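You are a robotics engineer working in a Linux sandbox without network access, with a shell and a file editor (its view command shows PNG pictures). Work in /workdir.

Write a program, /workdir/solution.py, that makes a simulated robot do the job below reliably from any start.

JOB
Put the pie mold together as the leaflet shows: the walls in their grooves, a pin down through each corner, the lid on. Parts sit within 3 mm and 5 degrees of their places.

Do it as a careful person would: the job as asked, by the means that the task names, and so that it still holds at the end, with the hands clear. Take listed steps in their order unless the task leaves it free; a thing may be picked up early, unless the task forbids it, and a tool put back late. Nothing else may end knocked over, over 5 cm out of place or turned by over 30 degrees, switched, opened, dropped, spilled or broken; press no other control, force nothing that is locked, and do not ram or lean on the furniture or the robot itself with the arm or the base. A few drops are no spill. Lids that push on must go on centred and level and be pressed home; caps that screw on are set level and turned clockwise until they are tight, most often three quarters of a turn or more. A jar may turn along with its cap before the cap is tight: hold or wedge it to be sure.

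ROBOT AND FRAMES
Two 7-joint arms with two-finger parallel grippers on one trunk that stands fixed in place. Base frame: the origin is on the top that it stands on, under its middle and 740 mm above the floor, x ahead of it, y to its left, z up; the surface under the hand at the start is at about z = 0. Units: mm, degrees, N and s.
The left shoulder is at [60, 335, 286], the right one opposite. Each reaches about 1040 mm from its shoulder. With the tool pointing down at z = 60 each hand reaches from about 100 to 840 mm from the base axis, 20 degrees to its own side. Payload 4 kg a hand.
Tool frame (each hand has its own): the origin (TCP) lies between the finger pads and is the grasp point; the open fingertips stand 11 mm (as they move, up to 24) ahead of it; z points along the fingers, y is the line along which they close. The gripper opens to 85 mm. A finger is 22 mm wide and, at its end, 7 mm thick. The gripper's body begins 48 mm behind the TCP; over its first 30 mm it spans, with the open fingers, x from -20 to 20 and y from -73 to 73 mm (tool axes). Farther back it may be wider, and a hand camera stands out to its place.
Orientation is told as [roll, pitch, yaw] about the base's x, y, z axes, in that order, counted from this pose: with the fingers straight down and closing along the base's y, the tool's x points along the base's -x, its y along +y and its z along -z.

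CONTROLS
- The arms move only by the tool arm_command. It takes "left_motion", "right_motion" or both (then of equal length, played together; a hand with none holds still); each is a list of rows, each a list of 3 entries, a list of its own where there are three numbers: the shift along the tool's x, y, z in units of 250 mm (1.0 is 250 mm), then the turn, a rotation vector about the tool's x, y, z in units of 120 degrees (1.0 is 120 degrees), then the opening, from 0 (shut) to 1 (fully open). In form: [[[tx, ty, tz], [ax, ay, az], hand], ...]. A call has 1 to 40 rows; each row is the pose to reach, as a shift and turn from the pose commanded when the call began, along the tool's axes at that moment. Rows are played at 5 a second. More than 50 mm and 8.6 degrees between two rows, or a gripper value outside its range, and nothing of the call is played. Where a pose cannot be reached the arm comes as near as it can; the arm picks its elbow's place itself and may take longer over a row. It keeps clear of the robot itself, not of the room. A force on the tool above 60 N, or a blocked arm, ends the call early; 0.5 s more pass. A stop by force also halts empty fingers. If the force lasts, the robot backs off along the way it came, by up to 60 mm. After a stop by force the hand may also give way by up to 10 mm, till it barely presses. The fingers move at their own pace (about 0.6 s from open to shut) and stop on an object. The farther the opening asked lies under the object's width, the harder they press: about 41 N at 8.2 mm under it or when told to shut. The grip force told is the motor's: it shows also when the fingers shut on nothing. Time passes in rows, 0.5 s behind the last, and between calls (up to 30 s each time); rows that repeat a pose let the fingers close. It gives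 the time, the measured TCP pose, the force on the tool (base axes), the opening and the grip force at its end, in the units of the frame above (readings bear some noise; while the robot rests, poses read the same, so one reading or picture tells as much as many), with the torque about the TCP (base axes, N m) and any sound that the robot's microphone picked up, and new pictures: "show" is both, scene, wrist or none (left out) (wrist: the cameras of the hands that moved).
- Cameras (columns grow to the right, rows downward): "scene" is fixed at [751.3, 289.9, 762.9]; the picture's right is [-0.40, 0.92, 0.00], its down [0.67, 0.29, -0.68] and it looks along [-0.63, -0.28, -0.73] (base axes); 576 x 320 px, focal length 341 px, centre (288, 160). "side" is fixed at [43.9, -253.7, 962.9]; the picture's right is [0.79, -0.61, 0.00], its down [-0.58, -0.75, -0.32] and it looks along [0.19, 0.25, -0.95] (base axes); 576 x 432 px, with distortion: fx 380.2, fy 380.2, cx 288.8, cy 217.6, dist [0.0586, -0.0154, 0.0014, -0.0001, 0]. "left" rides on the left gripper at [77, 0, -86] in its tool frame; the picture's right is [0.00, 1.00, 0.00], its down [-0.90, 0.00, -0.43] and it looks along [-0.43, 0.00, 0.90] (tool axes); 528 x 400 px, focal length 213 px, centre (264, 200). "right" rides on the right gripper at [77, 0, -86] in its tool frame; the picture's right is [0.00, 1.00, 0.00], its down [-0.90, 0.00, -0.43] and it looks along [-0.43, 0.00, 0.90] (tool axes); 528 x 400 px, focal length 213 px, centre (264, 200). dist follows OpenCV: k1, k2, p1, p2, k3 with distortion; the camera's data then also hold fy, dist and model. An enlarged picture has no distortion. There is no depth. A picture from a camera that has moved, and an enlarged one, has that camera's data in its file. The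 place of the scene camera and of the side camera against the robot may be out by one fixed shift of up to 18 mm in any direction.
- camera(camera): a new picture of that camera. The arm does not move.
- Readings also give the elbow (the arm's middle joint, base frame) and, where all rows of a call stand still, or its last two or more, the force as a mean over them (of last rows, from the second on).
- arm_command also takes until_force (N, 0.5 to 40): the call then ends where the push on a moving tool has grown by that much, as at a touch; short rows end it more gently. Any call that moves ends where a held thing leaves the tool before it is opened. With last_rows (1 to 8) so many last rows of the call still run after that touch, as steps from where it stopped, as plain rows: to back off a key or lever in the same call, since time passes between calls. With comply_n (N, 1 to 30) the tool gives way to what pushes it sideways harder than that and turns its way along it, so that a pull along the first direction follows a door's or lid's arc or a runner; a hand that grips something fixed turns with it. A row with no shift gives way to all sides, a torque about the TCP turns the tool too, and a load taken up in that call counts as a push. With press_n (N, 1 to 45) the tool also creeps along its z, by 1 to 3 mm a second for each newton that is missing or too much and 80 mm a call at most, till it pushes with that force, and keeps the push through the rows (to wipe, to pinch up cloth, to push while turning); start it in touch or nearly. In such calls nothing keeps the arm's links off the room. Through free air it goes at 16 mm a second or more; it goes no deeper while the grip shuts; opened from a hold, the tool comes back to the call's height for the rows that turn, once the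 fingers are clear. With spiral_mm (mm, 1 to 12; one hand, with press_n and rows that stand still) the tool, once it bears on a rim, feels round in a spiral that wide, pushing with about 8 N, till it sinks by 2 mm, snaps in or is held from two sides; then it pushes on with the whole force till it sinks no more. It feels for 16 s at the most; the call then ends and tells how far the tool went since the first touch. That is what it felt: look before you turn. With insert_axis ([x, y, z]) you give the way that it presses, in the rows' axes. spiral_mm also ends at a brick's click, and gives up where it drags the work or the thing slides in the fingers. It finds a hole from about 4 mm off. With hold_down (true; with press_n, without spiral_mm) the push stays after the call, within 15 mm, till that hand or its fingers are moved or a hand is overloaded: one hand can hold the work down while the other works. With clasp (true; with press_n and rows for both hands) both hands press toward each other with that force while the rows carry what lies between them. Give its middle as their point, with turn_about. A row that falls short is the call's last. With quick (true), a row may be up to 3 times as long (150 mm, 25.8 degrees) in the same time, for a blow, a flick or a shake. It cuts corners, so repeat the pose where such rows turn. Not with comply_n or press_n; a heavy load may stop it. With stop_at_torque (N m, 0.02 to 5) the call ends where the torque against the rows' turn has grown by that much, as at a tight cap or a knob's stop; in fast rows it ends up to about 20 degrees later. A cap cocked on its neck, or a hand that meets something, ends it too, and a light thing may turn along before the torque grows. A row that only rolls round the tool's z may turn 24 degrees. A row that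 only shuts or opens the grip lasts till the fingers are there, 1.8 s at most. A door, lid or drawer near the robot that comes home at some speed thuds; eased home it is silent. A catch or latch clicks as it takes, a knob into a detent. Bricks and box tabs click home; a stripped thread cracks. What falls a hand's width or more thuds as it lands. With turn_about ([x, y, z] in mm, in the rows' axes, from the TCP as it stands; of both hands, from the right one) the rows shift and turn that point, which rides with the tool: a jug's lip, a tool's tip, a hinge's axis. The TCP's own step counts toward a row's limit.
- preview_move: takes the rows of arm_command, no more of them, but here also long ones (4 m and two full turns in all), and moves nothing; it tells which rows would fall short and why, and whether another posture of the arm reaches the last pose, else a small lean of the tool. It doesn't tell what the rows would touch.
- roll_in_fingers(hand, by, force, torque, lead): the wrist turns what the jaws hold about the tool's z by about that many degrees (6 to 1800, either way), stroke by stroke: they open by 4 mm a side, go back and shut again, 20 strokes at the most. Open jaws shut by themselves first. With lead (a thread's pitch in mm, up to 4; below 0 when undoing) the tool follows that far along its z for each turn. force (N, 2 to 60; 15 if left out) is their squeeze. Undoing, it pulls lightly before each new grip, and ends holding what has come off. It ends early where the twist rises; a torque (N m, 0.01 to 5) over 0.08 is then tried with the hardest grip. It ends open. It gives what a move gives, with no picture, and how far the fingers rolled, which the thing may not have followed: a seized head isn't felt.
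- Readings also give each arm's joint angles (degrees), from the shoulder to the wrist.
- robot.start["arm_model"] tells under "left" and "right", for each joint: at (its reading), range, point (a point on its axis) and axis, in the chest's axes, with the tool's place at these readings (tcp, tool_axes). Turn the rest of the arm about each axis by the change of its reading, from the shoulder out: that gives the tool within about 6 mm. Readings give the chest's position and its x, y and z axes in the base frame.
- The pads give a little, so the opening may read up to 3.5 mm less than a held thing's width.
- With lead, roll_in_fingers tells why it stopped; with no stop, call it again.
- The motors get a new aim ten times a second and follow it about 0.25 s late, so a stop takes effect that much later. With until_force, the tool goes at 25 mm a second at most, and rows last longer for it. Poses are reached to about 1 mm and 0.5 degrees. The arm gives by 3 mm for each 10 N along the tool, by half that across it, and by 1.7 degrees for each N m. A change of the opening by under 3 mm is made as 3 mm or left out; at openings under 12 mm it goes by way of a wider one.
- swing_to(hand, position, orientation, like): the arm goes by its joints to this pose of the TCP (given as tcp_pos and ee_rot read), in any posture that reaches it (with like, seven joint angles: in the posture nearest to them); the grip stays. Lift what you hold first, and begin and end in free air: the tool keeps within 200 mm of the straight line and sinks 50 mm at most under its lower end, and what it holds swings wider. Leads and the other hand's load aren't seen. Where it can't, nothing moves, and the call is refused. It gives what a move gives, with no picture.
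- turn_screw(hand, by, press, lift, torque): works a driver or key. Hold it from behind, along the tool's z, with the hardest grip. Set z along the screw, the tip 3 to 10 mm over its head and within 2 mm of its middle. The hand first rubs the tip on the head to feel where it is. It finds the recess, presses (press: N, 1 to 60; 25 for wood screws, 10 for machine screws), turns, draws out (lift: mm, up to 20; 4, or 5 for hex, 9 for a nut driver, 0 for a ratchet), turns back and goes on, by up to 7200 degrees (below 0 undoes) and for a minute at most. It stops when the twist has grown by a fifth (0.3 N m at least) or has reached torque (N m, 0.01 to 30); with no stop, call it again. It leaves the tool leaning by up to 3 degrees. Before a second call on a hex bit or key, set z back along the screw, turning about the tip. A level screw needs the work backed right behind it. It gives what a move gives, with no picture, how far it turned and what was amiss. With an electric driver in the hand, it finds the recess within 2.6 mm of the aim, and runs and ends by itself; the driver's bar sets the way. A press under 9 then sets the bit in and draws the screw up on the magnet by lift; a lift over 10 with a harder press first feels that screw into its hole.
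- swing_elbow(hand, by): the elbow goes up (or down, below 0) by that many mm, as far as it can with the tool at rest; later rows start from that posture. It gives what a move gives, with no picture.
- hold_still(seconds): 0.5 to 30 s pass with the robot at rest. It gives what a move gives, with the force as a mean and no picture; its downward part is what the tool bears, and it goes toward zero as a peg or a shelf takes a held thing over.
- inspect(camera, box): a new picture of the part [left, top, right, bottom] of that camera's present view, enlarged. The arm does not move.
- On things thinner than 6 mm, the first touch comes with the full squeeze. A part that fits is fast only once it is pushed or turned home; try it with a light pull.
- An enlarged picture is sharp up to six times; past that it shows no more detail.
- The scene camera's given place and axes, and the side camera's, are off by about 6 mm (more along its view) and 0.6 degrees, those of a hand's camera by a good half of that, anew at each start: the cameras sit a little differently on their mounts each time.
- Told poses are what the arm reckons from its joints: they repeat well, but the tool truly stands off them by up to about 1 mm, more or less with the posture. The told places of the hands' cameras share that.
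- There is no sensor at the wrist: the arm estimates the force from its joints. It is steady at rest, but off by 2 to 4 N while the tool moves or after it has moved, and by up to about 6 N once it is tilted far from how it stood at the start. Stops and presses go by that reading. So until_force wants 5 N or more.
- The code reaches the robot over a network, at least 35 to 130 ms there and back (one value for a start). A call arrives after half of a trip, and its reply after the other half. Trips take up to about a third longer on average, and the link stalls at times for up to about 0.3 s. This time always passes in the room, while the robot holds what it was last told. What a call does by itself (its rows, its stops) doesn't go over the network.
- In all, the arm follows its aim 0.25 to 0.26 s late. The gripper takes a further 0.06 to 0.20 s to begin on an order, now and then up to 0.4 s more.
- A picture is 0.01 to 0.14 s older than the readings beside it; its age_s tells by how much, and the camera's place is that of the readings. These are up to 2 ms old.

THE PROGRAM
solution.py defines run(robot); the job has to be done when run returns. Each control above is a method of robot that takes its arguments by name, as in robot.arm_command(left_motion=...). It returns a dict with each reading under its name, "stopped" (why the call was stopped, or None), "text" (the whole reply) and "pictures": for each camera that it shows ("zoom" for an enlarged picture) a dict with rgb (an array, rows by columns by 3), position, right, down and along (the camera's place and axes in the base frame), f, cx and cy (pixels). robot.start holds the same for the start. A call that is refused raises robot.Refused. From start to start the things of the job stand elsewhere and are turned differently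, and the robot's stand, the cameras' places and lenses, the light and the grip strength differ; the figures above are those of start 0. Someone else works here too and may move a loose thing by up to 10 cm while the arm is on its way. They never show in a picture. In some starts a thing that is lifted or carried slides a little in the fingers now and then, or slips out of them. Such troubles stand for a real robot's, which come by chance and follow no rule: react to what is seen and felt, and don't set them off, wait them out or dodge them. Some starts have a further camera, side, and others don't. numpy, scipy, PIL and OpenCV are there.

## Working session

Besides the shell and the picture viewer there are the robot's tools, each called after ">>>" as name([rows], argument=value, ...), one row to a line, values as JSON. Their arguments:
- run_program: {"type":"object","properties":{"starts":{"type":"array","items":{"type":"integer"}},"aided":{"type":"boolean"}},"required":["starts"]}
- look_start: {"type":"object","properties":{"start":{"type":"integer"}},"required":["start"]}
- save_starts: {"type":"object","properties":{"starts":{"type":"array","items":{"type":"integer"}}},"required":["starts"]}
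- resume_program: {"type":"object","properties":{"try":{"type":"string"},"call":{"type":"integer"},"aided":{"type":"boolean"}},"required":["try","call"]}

Start 0 reads:
clock: 0.0
left_tcp_pos: [432.7, 155.4, 320.5]
left_ee_rot: [0.0, 0.0, 0.0]
left_wrist_force: [0.0, 0.0, 0.0]
left_moment: [0.0, 0.0, 0.0]
left_opening: 85.3
left_finger_force: 0.0
left_joint angles: [-0.5, 17.5, -34.8, 86.5, 10.1, 79.1, 145.1]
left_elbow: [183.0, 337.9, 688.1]
right_tcp_pos: [418.2, -189.6, 327.2]
right_ee_rot: [0.0, 0.0, 0.1]
right_wrist_force: [0.0, 0.0, 0.0]
right_moment: [0.0, 0.0, 0.0]
right_opening: 85.3
right_finger_force: 0.2
right_joint angles: [-15.7, 15.9, -48.4, 89.8, 12.1, 79.7, 146.3]
right_elbow: [164.9, -366.9, 692.0]
chest position: [-0.1, 0.1, 285.6]
chest axes: [[1.0, -0.0002, 0.0], [0.0002, 1.0, 0.0], [0.0, 0.0, 1.0]]
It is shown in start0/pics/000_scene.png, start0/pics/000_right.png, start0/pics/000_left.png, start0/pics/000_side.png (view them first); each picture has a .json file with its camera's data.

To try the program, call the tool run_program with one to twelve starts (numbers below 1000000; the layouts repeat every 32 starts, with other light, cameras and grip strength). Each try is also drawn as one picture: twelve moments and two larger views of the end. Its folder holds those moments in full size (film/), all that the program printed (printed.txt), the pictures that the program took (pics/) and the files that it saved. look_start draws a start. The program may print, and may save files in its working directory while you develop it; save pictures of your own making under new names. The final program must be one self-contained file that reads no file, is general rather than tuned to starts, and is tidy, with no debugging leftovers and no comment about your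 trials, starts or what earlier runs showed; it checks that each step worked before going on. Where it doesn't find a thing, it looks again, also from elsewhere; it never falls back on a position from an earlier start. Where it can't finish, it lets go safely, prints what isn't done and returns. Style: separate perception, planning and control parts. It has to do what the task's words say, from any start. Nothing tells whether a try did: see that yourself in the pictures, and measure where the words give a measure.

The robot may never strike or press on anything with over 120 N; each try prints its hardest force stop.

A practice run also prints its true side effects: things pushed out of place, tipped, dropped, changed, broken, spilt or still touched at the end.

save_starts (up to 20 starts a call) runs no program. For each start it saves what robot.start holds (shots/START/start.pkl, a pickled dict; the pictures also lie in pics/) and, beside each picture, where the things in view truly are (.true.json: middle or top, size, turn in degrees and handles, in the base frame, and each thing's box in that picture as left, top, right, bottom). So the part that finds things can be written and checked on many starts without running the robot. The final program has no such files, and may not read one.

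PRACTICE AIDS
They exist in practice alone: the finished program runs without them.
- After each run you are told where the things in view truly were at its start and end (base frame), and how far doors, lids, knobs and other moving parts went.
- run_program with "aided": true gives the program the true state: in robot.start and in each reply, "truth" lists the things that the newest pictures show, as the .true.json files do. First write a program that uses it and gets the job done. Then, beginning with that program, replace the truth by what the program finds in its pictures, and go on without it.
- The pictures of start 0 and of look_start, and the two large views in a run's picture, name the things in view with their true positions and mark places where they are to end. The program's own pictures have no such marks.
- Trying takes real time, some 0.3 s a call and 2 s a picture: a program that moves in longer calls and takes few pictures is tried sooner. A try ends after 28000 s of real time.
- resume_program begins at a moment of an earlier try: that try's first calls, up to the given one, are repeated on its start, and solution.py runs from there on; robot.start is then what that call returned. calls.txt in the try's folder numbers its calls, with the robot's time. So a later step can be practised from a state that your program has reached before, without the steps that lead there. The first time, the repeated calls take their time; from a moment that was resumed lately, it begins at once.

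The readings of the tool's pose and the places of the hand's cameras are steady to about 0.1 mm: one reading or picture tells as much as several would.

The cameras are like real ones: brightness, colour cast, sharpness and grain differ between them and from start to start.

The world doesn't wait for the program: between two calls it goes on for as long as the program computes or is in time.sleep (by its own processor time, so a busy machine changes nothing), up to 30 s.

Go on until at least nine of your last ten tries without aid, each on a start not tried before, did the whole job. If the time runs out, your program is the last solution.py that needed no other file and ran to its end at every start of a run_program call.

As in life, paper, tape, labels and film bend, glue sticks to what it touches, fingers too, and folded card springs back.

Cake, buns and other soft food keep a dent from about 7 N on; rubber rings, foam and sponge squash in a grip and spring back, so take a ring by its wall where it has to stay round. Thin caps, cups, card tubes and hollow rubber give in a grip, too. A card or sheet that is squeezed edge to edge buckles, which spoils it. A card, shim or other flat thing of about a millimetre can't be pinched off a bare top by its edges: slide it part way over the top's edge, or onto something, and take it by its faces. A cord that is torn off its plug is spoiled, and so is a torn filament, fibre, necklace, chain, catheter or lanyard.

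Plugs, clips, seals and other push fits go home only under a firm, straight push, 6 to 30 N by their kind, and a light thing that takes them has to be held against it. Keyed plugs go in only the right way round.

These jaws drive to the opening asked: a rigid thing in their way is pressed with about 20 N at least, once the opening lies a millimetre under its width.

```bash
cd /workdir && ls -laR . | head -50 && cat start0/pics/*.json && nproc && free -g && python3 -c "import cv2, numpy, scipy; print(cv2.__version__, numpy.__version__, scipy.__version__)"
```

```text
.:
total 16
drwxr-xr-x  4 agent agent 4096 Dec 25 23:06 .
drwxr-xr-x 22 root  root  4096 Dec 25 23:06 ..
drwxr-xr-x  2 agent agent 4096 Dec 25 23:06 pics
drwxr-xr-x  3 agent agent 4096 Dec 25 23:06 start0

./pics:
total 8
drwxr-xr-x 2 agent agent 4096 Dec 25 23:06 .
drwxr-xr-x 4 agent agent 4096 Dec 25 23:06 ..

./start0:
total 12
drwxr-xr-x 3 agent agent 4096 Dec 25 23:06 .
drwxr-xr-x 4 agent agent 4096 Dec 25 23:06 ..
drwxr-xr-x 2 agent agent 4096 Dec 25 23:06 pics

./start0/pics:
total 1416
drwxr-xr-x 2 agent agent   4096 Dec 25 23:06 .
drwxr-xr-x 3 agent agent   4096 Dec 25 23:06 ..
-rw-r--r-- 1 agent agent    190 Jan  1  1970 000_left.json
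-rw-r--r-- 1 agent agent 318781 Jan  1  1970 000_left.png
-rw-r--r-- 1 agent agent    191 Jan  1  1970 000_right.json
-rw-r--r-- 1 agent agent 342204 Jan  1  1970 000_right.png
-rw-r--r-- 1 agent agent    195 Jan  1  1970 000_scene.json
-rw-r--r-- 1 agent agent 338427 Jan  1  1970 000_scene.png
-rw-r--r-- 1 agent agent    273 Jan  1  1970 000_side.json
-rw-r--r-- 1 agent agent 419841 Jan  1  1970 000_side.png
{"position": [356.4, 154.6, 406.3], "right": [0.0002, 1.0, -0.0006], "down": [0.9029, 0.0, 0.4299], "along": [0.4299, -0.0006, -0.9029], "f": 213.1, "cx": 264.0, "cy": 200.0, "age_s": 0.056}{"position": [341.0, -188.9, 413.0], "right": [-0.0014, 1.0, -0.0006], "down": [0.9026, 0.0015, 0.4306], "along": [0.4306, 0.0, -0.9026], "f": 213.1, "cx": 264.0, "cy": 200.0, "age_s": 0.049}{"position": [751.3, 289.9, 762.9], "right": [-0.4029, 0.9153, 0.0], "down": [0.6683, 0.2942, -0.6833], "along": [-0.6254, -0.2753, -0.7302], "f": 340.7, "cx": 288.0, "cy": 160.0, "age_s": 0.072}{"position": [43.9, -253.7, 962.9], "right": [0.789, -0.6143, 0.0], "down": [-0.5826, -0.7483, -0.3172], "along": [0.1949, 0.2503, -0.9483], "f": 380.2, "cx": 288.8, "cy": 217.6, "fy": 380.2, "dist": [0.0586, -0.0154, 0.0014, -0.0001, 0], "model": "radial", "age_s": 0.075}2
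               total        used        free      shared  buff/cache   available
Mem:               3           0           3           0           0           3
Swap:              0           0           0
4.12.0 2.3.5 1.16.1
```

View /workdir/start0/pics/000_scene.png

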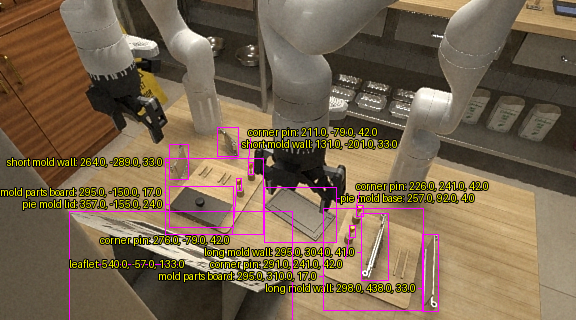

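View /workdir/start0/pics/000_right.png

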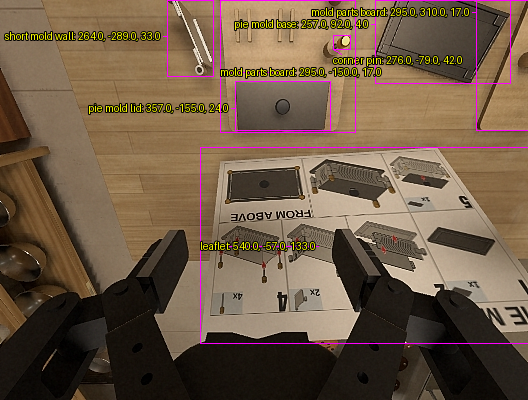

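View /workdir/start0/pics/000_left.png

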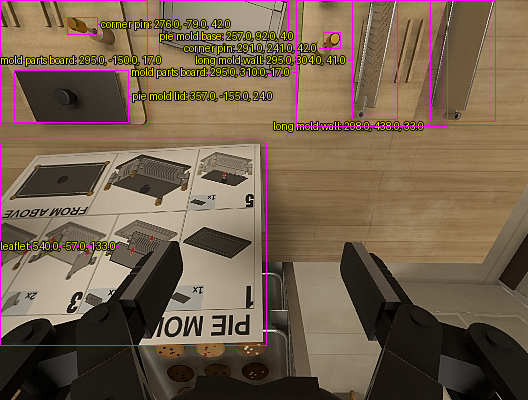

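View /workdir/start0/pics/000_side.png

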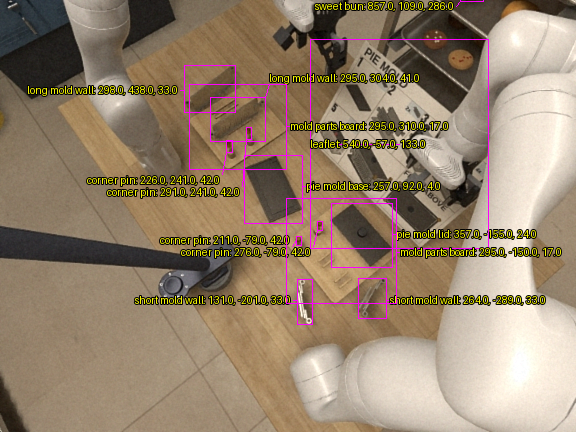

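>>> save_starts(starts=[0,1,2,3,4,5,6,7,8,9,10,11,12,13,14,15])

```text
shots/0: start.pkl, pics/000_scene.true.json, pics/000_right.true.json, pics/000_left.true.json, pics/000_side.true.json
shots/1: start.pkl, pics/000_scene.true.json, pics/000_right.true.json, pics/000_left.true.json, pics/000_side.true.json
shots/2: start.pkl, pics/000_scene.true.json, pics/000_right.true.json, pics/000_left.true.json, pics/000_side.true.json
shots/3: start.pkl, pics/000_scene.true.json, pics/000_right.true.json, pics/000_left.true.json, pics/000_side.true.json
shots/4: start.pkl, pics/000_scene.true.json, pics/000_right.true.json, pics/000_left.true.json, pics/000_side.true.json
shots/5: start.pkl, pics/000_scene.true.json, pics/000_right.true.json, pics/000_left.true.json, pics/000_side.true.json
shots/6: start.pkl, pics/000_scene.true.json, pics/000_right.true.json, pics/000_left.true.json, pics/000_side.true.json
shots/7: start.pkl, pics/000_scene.true.json, pics/000_right.true.json, pics/000_left.true.json, pics/000_side.true.json
shots/8: start.pkl, pics/000_scene.true.json, pics/000_right.true.json, pics/000_left.true.json, pics/000_side.true.json
shots/9: start.pkl, pics/000_scene.true.json, pics/000_right.true.json, pics/000_left.true.json, pics/000_side.true.json
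shots/10: start.pkl, pics/000_scene.true.json, pics/000_right.true.json, pics/000_left.true.json, pics/000_side.true.json
shots/11: start.pkl, pics/000_scene.true.json, pics/000_right.true.json, pics/000_left.true.json, pics/000_side.true.json
shots/12: start.pkl, pics/000_scene.true.json, pics/000_right.true.json, pics/000_left.true.json, pics/000_side.true.json
shots/13: start.pkl, pics/000_scene.true.json, pics/000_right.true.json, pics/000_left.true.json, pics/000_side.true.json
shots/14: start.pkl, pics/000_scene.true.json, pics/000_right.true.json, pics/000_left.true.json, pics/000_side.true.json
shots/15: start.pkl, pics/000_scene.true.json, pics/000_right.true.json, pics/000_left.true.json, pics/000_side.true.json
```

>>> save_starts(starts=[16,17,18,19,20,21,22,23,24,25,26,27,28,29,30,31])

```text
shots/16: start.pkl, pics/000_scene.true.json, pics/000_right.true.json, pics/000_left.true.json, pics/000_side.true.json
shots/17: start.pkl, pics/000_scene.true.json, pics/000_right.true.json, pics/000_left.true.json, pics/000_side.true.json
shots/18: start.pkl, pics/000_scene.true.json, pics/000_right.true.json, pics/000_left.true.json, pics/000_side.true.json
shots/19: start.pkl, pics/000_scene.true.json, pics/000_right.true.json, pics/000_left.true.json, pics/000_side.true.json
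shots/20: start.pkl, pics/000_scene.true.json, pics/000_right.true.json, pics/000_left.true.json, pics/000_side.true.json
shots/21: start.pkl, pics/000_scene.true.json, pics/000_right.true.json, pics/000_left.true.json, pics/000_side.true.json
shots/22: start.pkl, pics/000_scene.true.json, pics/000_right.true.json, pics/000_left.true.json, pics/000_side.true.json
shots/23: start.pkl, pics/000_scene.true.json, pics/000_right.true.json, pics/000_left.true.json, pics/000_side.true.json
shots/24: start.pkl, pics/000_scene.true.json, pics/000_right.true.json, pics/000_left.true.json, pics/000_side.true.json
shots/25: start.pkl, pics/000_scene.true.json, pics/000_right.true.json, pics/000_left.true.json, pics/000_side.true.json
shots/26: start.pkl, pics/000_scene.true.json, pics/000_right.true.json, pics/000_left.true.json, pics/000_side.true.json
shots/27: start.pkl, pics/000_scene.true.json, pics/000_right.true.json, pics/000_left.true.json, pics/000_side.true.json
shots/28: start.pkl, pics/000_scene.true.json, pics/000_right.true.json, pics/000_left.true.json, pics/000_side.true.json
shots/29: start.pkl, pics/000_scene.true.json, pics/000_right.true.json, pics/000_left.true.json, pics/000_side.true.json
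shots/30: start.pkl, pics/000_scene.true.json, pics/000_right.true.json, pics/000_left.true.json, pics/000_side.true.json
shots/31: start.pkl, pics/000_scene.true.json, pics/000_right.true.json, pics/000_left.true.json, pics/000_side.true.json
```

```bash
cd /workdir && ls shots/0 shots/0/pics && cat shots/0/pics/000_side.true.json && python3 -c "
import pickle
s=pickle.load(open('shots/0/start.pkl','rb'))
for k,v in s.items():
    if k=='pictures':
        for c,p in v.items(): print(c,{a:(b if a!='rgb' else b.shape) for a,b in p.items()})
    else: print(k,':',v)
"
```

```text
shots/0:
pics
start.pkl

shots/0/pics:
000_left.json
000_left.png
000_left.true.json
000_right.json
000_right.png
000_right.true.json
000_scene.json
000_scene.png
000_scene.true.json
000_side.json
000_side.png
000_side.true.json
{"time_s": 0.0, "things": [{"name": "pie mold base", "centre": [257.0, 92.0, 4.0], "size": [175.0, 95.0, 8.0], "yaw": -104.0, "tilt": 0, "foot_top_z": [0.0, 8.0], "box": [244, 155, 302, 223]}, {"name": "long mold wall", "centre": [295.0, 304.0, 41.0], "size": [181.0, 20.0, 66.0], "yaw": 0.0, "tilt": 0, "foot_top_z": [8.0, 74.0], "box": [210, 97, 265, 141]}, {"name": "short mold wall", "centre": [264.0, -289.0, 33.0], "size": [101.0, 20.0, 66.0], "yaw": 20.0, "tilt": 0, "foot_top_z": [0.0, 66.0], "box": [358, 278, 386, 318]}, {"name": "long mold wall", "centre": [298.0, 438.0, 33.0], "size": [181.0, 20.0, 66.0], "yaw": -173.0, "tilt": 0, "foot_top_z": [0.0, 66.0], "box": [184, 65, 235, 112]}, {"name": "short mold wall", "centre": [131.0, -201.0, 33.0], "size": [101.0, 20.0, 66.0], "yaw": 62.0, "tilt": 0, "foot_top_z": [0.0, 66.0], "box": [297, 279, 312, 324]}, {"name": "corner pin", "centre": [226.0, 241.0, 42.0], "size": [14.0, 14.0, 68.0], "yaw": -90.0, "tilt": 2, "foot_top_z":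 [8.0, 76.0], "box": [226, 140, 232, 152]}, {"name": "corner pin", "centre": [291.0, 241.0, 42.0], "size": [14.0, 14.0, 68.0], "yaw": -90.0, "tilt": 2, "foot_top_z": [8.0, 76.0], "box": [246, 127, 251, 139]}, {"name": "corner pin", "centre": [211.0, -79.0, 42.0], "size": [14.0, 14.0, 68.0], "yaw": -90.0, "tilt": 2, "foot_top_z": [8.0, 76.0], "box": [296, 236, 301, 245]}, {"name": "corner pin", "centre": [276.0, -79.0, 42.0], "size": [14.0, 14.0, 68.0], "yaw": -90.0, "tilt": 2, "foot_top_z": [8.0, 76.0], "box": [317, 221, 322, 230]}, {"name": "pie mold lid", "centre": [357.0, -155.0, 24.0], "size": [156.0, 76.0, 32.0], "yaw": -90.0, "tilt": 0, "foot_top_z": [8.0, 40.0], "box": [331, 203, 392, 267]}, {"name": "leaflet", "centre": [540.0, -57.0, 133.0], "size": [420.0, 193.0, 265.0], "yaw": -87.0, "tilt": 0, "foot_top_z": [0.0, 265.0], "box": [310, 39, 488, 248]}, {"name": "mold parts board", "centre": [295.0, -150.0, 17.0], "size": [200.0, 210.0, 34.0], "yaw": -90.0, "tilt": 0, "foot_top_z": [0.0, 34.0], "box": [286, 198, 396, 303]}, {"name": "mold parts board", "centre": [295.0, 310.0, 17.0], "size": [200.0, 210.0, 34.0], "yaw": -90.0, "tilt": 0, "foot_top_z": [0.0, 34.0], "box": [189, 84, 286, 169]}, {"name": "sweet bun", "centre": [857.0, 109.0, 286.0], "corners": [[892.0, 90.0, 290.0], [876.0, 139.0, 293.0], [825.0, 132.0, 294.0], [839.0, 75.0, 286.0]], "top_z": 307.0, "box": [460, -4, 483, 1]}]}stopped : None
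text : clock: 0.0
left_tcp_pos: [432.7, 155.4, 320.5]
left_ee_rot: [0.0, 0.0, 0.0]
left_wrist_force: [0.0, 0.0, 0.0]
left_moment: [0.0, 0.0, 0.0]
left_opening: 85.3
left_finger_force: 0.0
left_joint angles: [-0.5, 17.5, -34.8, 86.5, 10.1, 79.1, 145.1]
left_elbow: [183.0, 337.9, 688.1]
right_tcp_pos: [418.2, -189.6, 327.2]
right_ee_rot: [0.0, 0.0, 0.1]
right_wrist_force: [0.0, 0.0, 0.0]
right_moment: [0.0, 0.0, 0.0]
right_opening: 85.3
right_finger_force: 0.2
right_joint angles: [-15.7, 15.9, -48.4, 89.8, 12.1, 79.7, 146.3]
right_elbow: [164.9, -366.9, 692.0]
chest position: [-0.1, 0.1, 285.6]
chest axes: [[1.0, -0.0002, 0.0], [0.0002, 1.0, 0.0], [0.0, 0.0, 1.0]]
clock : 0.0
left_tcp_pos : [432.7, 155.4, 320.5]
left_ee_rot : [0.0, 0.0, 0.0]
left_wrist_force : [0.0, 0.0, 0.0]
left_moment : [0.0, 0.0, 0.0]
left_opening : 85.3
left_finger_force : 0.0
left_joint angles : [-0.5, 17.5, -34.8, 86.5, 10.1, 79.1, 145.1]
left_elbow : [183.0, 337.9, 688.1]
right_tcp_pos : [418.2, -189.6, 327.2]
right_ee_rot : [0.0, 0.0, 0.1]
right_wrist_force : [0.0, 0.0, 0.0]
right_moment : [0.0, 0.0, 0.0]
right_opening : 85.3
right_finger_force : 0.2
right_joint angles : [-15.7, 15.9, -48.4, 89.8, 12.1, 79.7, 146.3]
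right_elbow : [164.9, -366.9, 692.0]
chest position : [-0.1, 0.1, 285.6]
chest axes : [[1.0, -0.0002, 0.0], [0.0002, 1.0, 0.0], [0.0, 0.0, 1.0]]
scene {'position': array([751.3, 289.9, 762.9]), 'right': array([-0.4029,  0.9153,  0.    ]), 'down': array([ 0.6683,  0.2942, -0.6833]), 'along': array([-0.6254, -0.2753, -0.7302]), 'f': 340.7, 'cx': 288.0, 'cy': 160.0, 'age_s': 0.072, 'rgb': (320, 576, 3)}
right {'position': array([ 341. , -188.9,  413. ]), 'right': array([-1.4e-03,  1.0e+00, -6.0e-04]), 'down': array([0.9026, 0.0015, 0.4306]), 'along': array([ 0.4306,  0.    , -0.9026]), 'f': 213.1, 'cx': 264.0, 'cy': 200.0, 'age_s': 0.049, 'rgb': (400, 528, 3)}
left {'position': array([356.4, 154.6, 406.3]), 'right': array([ 2.e-04,  1.e+00, -6.e-04]), 'down': array([0.9029, 0.    , 0.4299]), 'along': array([ 4.299e-01, -6.000e-04, -9.029e-01]), 'f': 213.1, 'cx': 264.0, 'cy': 200.0, 'age_s': 0.056, 'rgb': (400, 528, 3)}
side {'position': array([  43.9, -253.7,  962.9]), 'right': array([ 0.789 , -0.6143,  0.    ]), 'down': array([-0.5826, -0.7483, -0.3172]), 'along': array([ 0.1949,  0.2503, -0.9483]), 'f': 380.2, 'cx': 288.8, 'cy': 217.6, 'fy': 380.2, 'dist': array([ 0.0586, -0.0154,  0.0014, -0.0001,  0.    ]), 'model': 'radial', 'age_s': 0.075, 'rgb': (432, 576, 3)}
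arm_model : {'left': {'at': [-0.52, 17.52, -34.76, 86.53, 10.07, 79.11, 145.11], 'range': [[-175.0, 175.0], [-126.0, 126.0], [-175.0, 175.0], [2.0, 145.0], [-175.0, 175.0], [-117.0, 117.0], [-175.0, 175.0]], 'point': [[60.0, 330.0, -128.3], [60.0, 335.4, 0.0], [123.2, 342.3, 200.7], [183.2, 337.6, 402.4], [347.6, 215.3, 364.0], [432.8, 155.6, 344.0], [432.7, 155.5, 176.5]], 'axis': [[0.0, 0.0, -1.0], [-0.0092, 1.0, 0.0], [0.3011, 0.0028, 0.9536], [0.5362, 0.8264, -0.1717], [0.8054, -0.5618, -0.1892], [0.5721, 0.8202, 0.0], [-0.0002, 0.0002, -1.0]], 'slides': [False, False, False, False, False, False, False], 'tcp': [432.6, 155.5, 34.5], 'tool_axes': [[-1.0, 0.0001, 0.0002], [0.0001, 1.0, 0.0001], [-0.0002, 0.0002, -1.0]]}, 'right': {'at': [-15.66, 15.92, -48.41, 89.81, 12.06, 79.67, 146.26], 'range': [[-175.0, 175.0], [-126.0, 126.0], [-175.0, 175.0], [2.0, 145.0], [-175.0, 175.0], [-117.0, 117.0], [-175.0, 175.0]], 'point': [[60.0, -330.0, -128.3], [58.5, -335.2, 0.0], [112.4, -356.9, 202.3], [164.7, -367.2, 406.0], [331.8, -247.7, 370.0], [418.3, -189.6, 351.0], [418.3, -189.4, 183.5]], 'axis': [[0.0, 0.0, 1.0], [0.2699, 0.9629, 0.0], [-0.2642, 0.074, -0.9616], [-0.5134, 0.8333, 0.2052], [-0.8174, -0.5476, 0.179], [-0.5567, 0.8307, -0.0003], [-0.0004, 0.0001, 1.0]], 'slides': [False, False, False, False, False, False, False], 'tcp': [418.3, -189.5, 41.5], 'tool_axes': [[-1.0, -0.0015, -0.0004], [-0.0015, 1.0, -0.0001], [0.0004, -0.0001, -1.0]]}}
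```

```bash
cd /workdir && mkdir -p dev && cat > dev/lay.py <<'E'
import json,glob,pickle,numpy as np
def things(s):
    out=[]
    for f in sorted(glob.glob(f'/workdir/shots/{s}/pics/*.true.json')):
        for t in json.load(open(f))['things']:
            if not any(o['name']==t['name'] and o['centre']==t['centre'] for o in out): out.append(t)
    return out
if __name__=='__main__':
  for s in range(32):
    T=things(s)
    st=pickle.load(open(f'/workdir/shots/{s}/start.pkl','rb'))
    f=lambda n:' '.join('(%d,%d,%d|%d)'%(*t['centre'],t['yaw']) for t in T if t['name']==n)
    print(s,'B',f('pie mold base'),'L',f('long mold wall'),'S',f('short mold wall'),'lid',f('pie mold lid'),'leaf',f('leaflet'),'brd',f('mold parts board'))
  names=set()
  for s in range(32):
    for t in things(s): names.add((t['name'],tuple(t.get('size',[]))))
  print(sorted(names))
E
python3 dev/lay.py
```

```text
0 B (257,92,4|-104) L (295,304,41|0) (298,438,33|-173) S (264,-289,33|20) (131,-201,33|62) lid (357,-155,24|-90) leaf (540,-57,133|-87) brd (295,-150,17|-90) (295,310,17|-90)
1 B (186,136,4|-76) L (311,279,41|-110) (311,471,33|-8) S (226,-236,33|-10) (88,-198,33|60) lid (302,-77,24|-80) leaf (492,76,133|-83) brd (245,-100,17|-90) (245,360,17|-90)
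2 B (269,94,4|-105) L (295,304,41|0) (325,440,38|119) S (252,-292,7|14) (80,-183,33|-16) lid (357,-155,24|-90) leaf (537,-28,133|-92) brd (295,-150,17|-90) (295,310,17|-90)
3 B (265,80,4|-90) L (388,247,41|91) (290,444,33|176) S (79,-156,33|-46) (173,-280,33|-12) lid (335,-14,22|-176) leaf (545,112,133|-89) brd (295,310,17|-90) (295,-150,17|-90)
4 B (267,91,4|-112) L (265,333,41|-3) (268,398,41|-3) S (127,-229,33|142) (347,-280,33|178) lid (357,-155,24|-90) leaf (531,-6,133|-87) brd (295,-150,17|-90) (265,339,17|-93)
5 B (205,121,4|-101) L (292,222,33|-6) (235,511,12|-24) S (72,-162,33|-156) (272,-237,33|6) lid (307,-105,24|-90) leaf (495,130,133|-90) brd (245,-100,17|-90) (245,360,17|-90)
6 B (264,76,4|-99) L (267,277,41|-176) (339,443,33|-170) S (246,-156,41|0) (141,-222,33|137) lid (358,-156,24|-90) leaf (540,38,133|-87) brd (295,310,17|-90) (296,-150,17|-90)
7 B (236,80,4|-106) L (330,184,33|4) (258,468,10|-170) S (180,-251,33|-51) (270,-281,37|109) lid (371,-182,24|109) leaf (545,80,133|-90) brd (295,-150,17|-90) (295,310,17|-90)
8 B (256,75,4|-60) L (295,304,41|0) (344,399,41|8) S (104,-203,33|91) (236,-293,7|-26) lid (357,-155,24|-90) leaf (542,46,133|-83) brd (295,-150,17|-90) (295,310,17|-90)
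9 B (237,83,4|-120) L (295,304,41|0) (353,455,10|-179) S (150,-183,12|132) (165,-279,33|-62) lid (356,-185,24|-96) leaf (539,114,133|-83) brd (295,310,17|-90) (295,-150,17|-90)
10 B (253,79,4|-58) L (295,304,41|0) (321,343,41|177) S (203,-170,41|-171) (256,-292,33|11) lid (357,-155,24|-90) leaf (540,49,133|-93) brd (295,310,17|-90) (295,-150,17|-90)
11 B (242,78,4|-88) L (262,333,41|-1) (331,453,40|87) S (344,-291,33|-33) (104,-231,33|-161) lid (357,-155,24|-90) leaf (530,25,133|-86) brd (295,-150,17|-90) (262,339,17|-91)
12 B (248,96,4|-87) L (295,304,41|0) (340,466,8|-19) S (245,-156,41|0) (130,-155,33|-79) lid (357,-155,24|-90) leaf (528,80,133|-89) brd (295,-150,17|-90) (295,310,17|-90)
13 B (209,39,4|-89) L (245,254,41|0) (272,396,33|13) S (63,-212,33|-102) (228,-232,41|-71) lid (307,-205,24|-90) leaf (490,41,133|-86) brd (245,260,17|-90) (245,-200,17|-90)
14 B (192,123,4|-105) L (321,259,41|83) (342,452,33|-27) S (231,-159,41|-80) (141,-151,41|0) lid (307,-105,24|-90) leaf (495,121,133|-97) brd (244,358,17|-97) (245,-100,17|-90)
15 B (212,137,4|-83) L (245,354,41|0) (245,419,41|0) S (221,-242,33|26) (75,-238,33|24) lid (307,-105,24|-90) leaf (466,33,133|-89) brd (245,-100,17|-90) (245,360,17|-90)
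16 B (232,76,4|-92) L (295,304,41|0) (295,369,41|0) S (133,-225,33|117) (282,-288,33|-91) lid (357,-155,24|-90) leaf (547,40,133|-90) brd (295,-150,17|-90) (295,310,17|-90)
17 B (265,65,4|-75) L (275,292,41|179) (351,461,12|-42) S (149,-201,10|-27) (193,-307,7|-6) lid (347,-142,24|88) leaf (548,18,133|-96) brd (295,310,17|-90) (295,-150,17|-90)
18 B (482,58,4|-170) L (582,39,33|-93) (801,-33,41|-168) S (131,173,33|152) (209,58,41|-90) lid (245,-57,24|180) leaf (498,-246,133|172) brd (250,5,17|180) (740,35,17|179)
19 B (262,14,4|-89) L (377,181,41|92) (307,408,12|19) S (330,-278,41|80) (258,-343,7|24) lid (374,-58,21|-90) leaf (548,-44,133|-83) brd (295,-200,17|-90)
20 B (252,100,4|-87) L (385,249,41|90) (295,369,41|0) S (195,-283,33|177) (113,-166,33|97) lid (357,-155,24|-90) leaf (528,55,133|-93) brd (295,-150,17|-90) (295,310,17|-90)
21 B (195,76,4|-93) L (245,304,41|0) (245,369,41|0) S (96,-165,7|-119) (190,-286,33|-33) lid (307,-155,24|-90) leaf (494,73,133|-85) brd (245,-150,17|-90)
22 B (267,79,4|-75) L (295,304,41|0) (301,353,41|171) S (101,-187,33|47) (321,-283,33|-176) lid (361,-202,24|-7) leaf (523,87,133|-88) brd (295,-150,17|-90) (295,310,17|-90)
23 B (230,72,4|-93) L (377,215,41|-97) (268,482,10|-144) S (242,-189,41|-3) (297,-286,33|-31) lid (357,-155,24|-90) leaf (523,26,133|-90) brd (295,-150,17|-90) (295,310,17|-90)
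24 B (254,22,4|-92) L (295,254,41|0) (357,373,33|-7) S (245,-206,41|0) (143,-246,7|-129) lid (357,-205,24|-90) leaf (548,37,133|-82) brd (295,260,17|-90) (295,-200,17|-90)
25 B (253,91,4|-82) L (295,304,41|0) (391,395,41|167) S (180,-182,39|-172) (320,-242,41|59) lid (373,-35,23|-90) leaf (546,83,133|-95) brd (295,310,17|-90) (295,-150,17|-90)
26 B (201,139,4|-97) L (245,354,41|0) (300,476,33|-3) S (154,-119,41|-173) (74,-197,33|-32) lid (307,-105,24|-90) leaf (496,148,133|-83) brd (245,360,17|-90) (245,-100,17|-90)
27 B (260,86,4|-75) L (388,239,41|86) (343,439,33|0) S (245,-156,41|0) (92,-182,33|-114) lid (390,-203,24|-6) leaf (541,102,133|-92) brd (295,-150,17|-90) (295,310,17|-90)
28 B (267,18,4|-88) L (330,119,33|-6) (316,284,41|177) S (263,-323,12|-74) (170,-331,33|143) lid (374,-142,24|-92) leaf (548,42,133|-91) brd (295,260,17|-90)
29 B (265,76,4|-93) L (221,190,33|179) (365,372,41|-81) S (245,-156,41|0) (185,-262,33|-35) lid (361,-72,24|81) leaf (547,114,133|-93) brd (295,-150,17|-90) (295,310,17|-90)
30 B (185,137,4|-65) L (245,354,41|0) (246,496,33|-1) S (78,-140,33|8) (280,-240,33|45) lid (320,22,24|-69) leaf (495,130,133|-90) brd (245,-100,17|-90) (245,360,17|-90)
31 B (234,74,4|-93) L (295,304,41|0) (389,451,33|150) S (239,-265,17|-161) (200,-251,11|7) lid (369,-91,24|-108) leaf (548,32,133|-91) brd (295,-150,17|-90) (295,310,17|-90)
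[('cherry cookie', (64.0, 61.0, 12.0)), ('chip cookie', (64.0, 61.0, 12.0)), ('chocolate cookie', (64.0, 61.0, 12.0)), ('corner pin', (14.0, 14.0, 68.0)), ('leaflet', (420.0, 193.0, 265.0)), ('long mold wall', (181.0, 20.0, 66.0)), ('mold parts board', (200.0, 210.0, 34.0)), ('pie mold base', (175.0, 95.0, 8.0)), ('pie mold lid', (156.0, 76.0, 32.0)), ('short mold wall', (101.0, 20.0, 66.0)), ('sweet bun', ())]
```

```bash
cd /workdir && python3 -c "
import cv2,numpy as np
ims=[cv2.imread(f'shots/{s}/pics/000_scene.png') for s in range(12)]
print([i.shape for i in ims])
cv2.imwrite('dev/m.png',np.vstack([np.hstack(ims[i*3:i*3+3]) for i in range(4)]))
"
```

```text
[(320, 576, 3), (320, 576, 3), (320, 576, 3), (320, 576, 3), (320, 576, 3), (320, 576, 3), (320, 576, 3), (320, 576, 3), (320, 576, 3), (320, 576, 3), (320, 576, 3), (320, 576, 3)]
```

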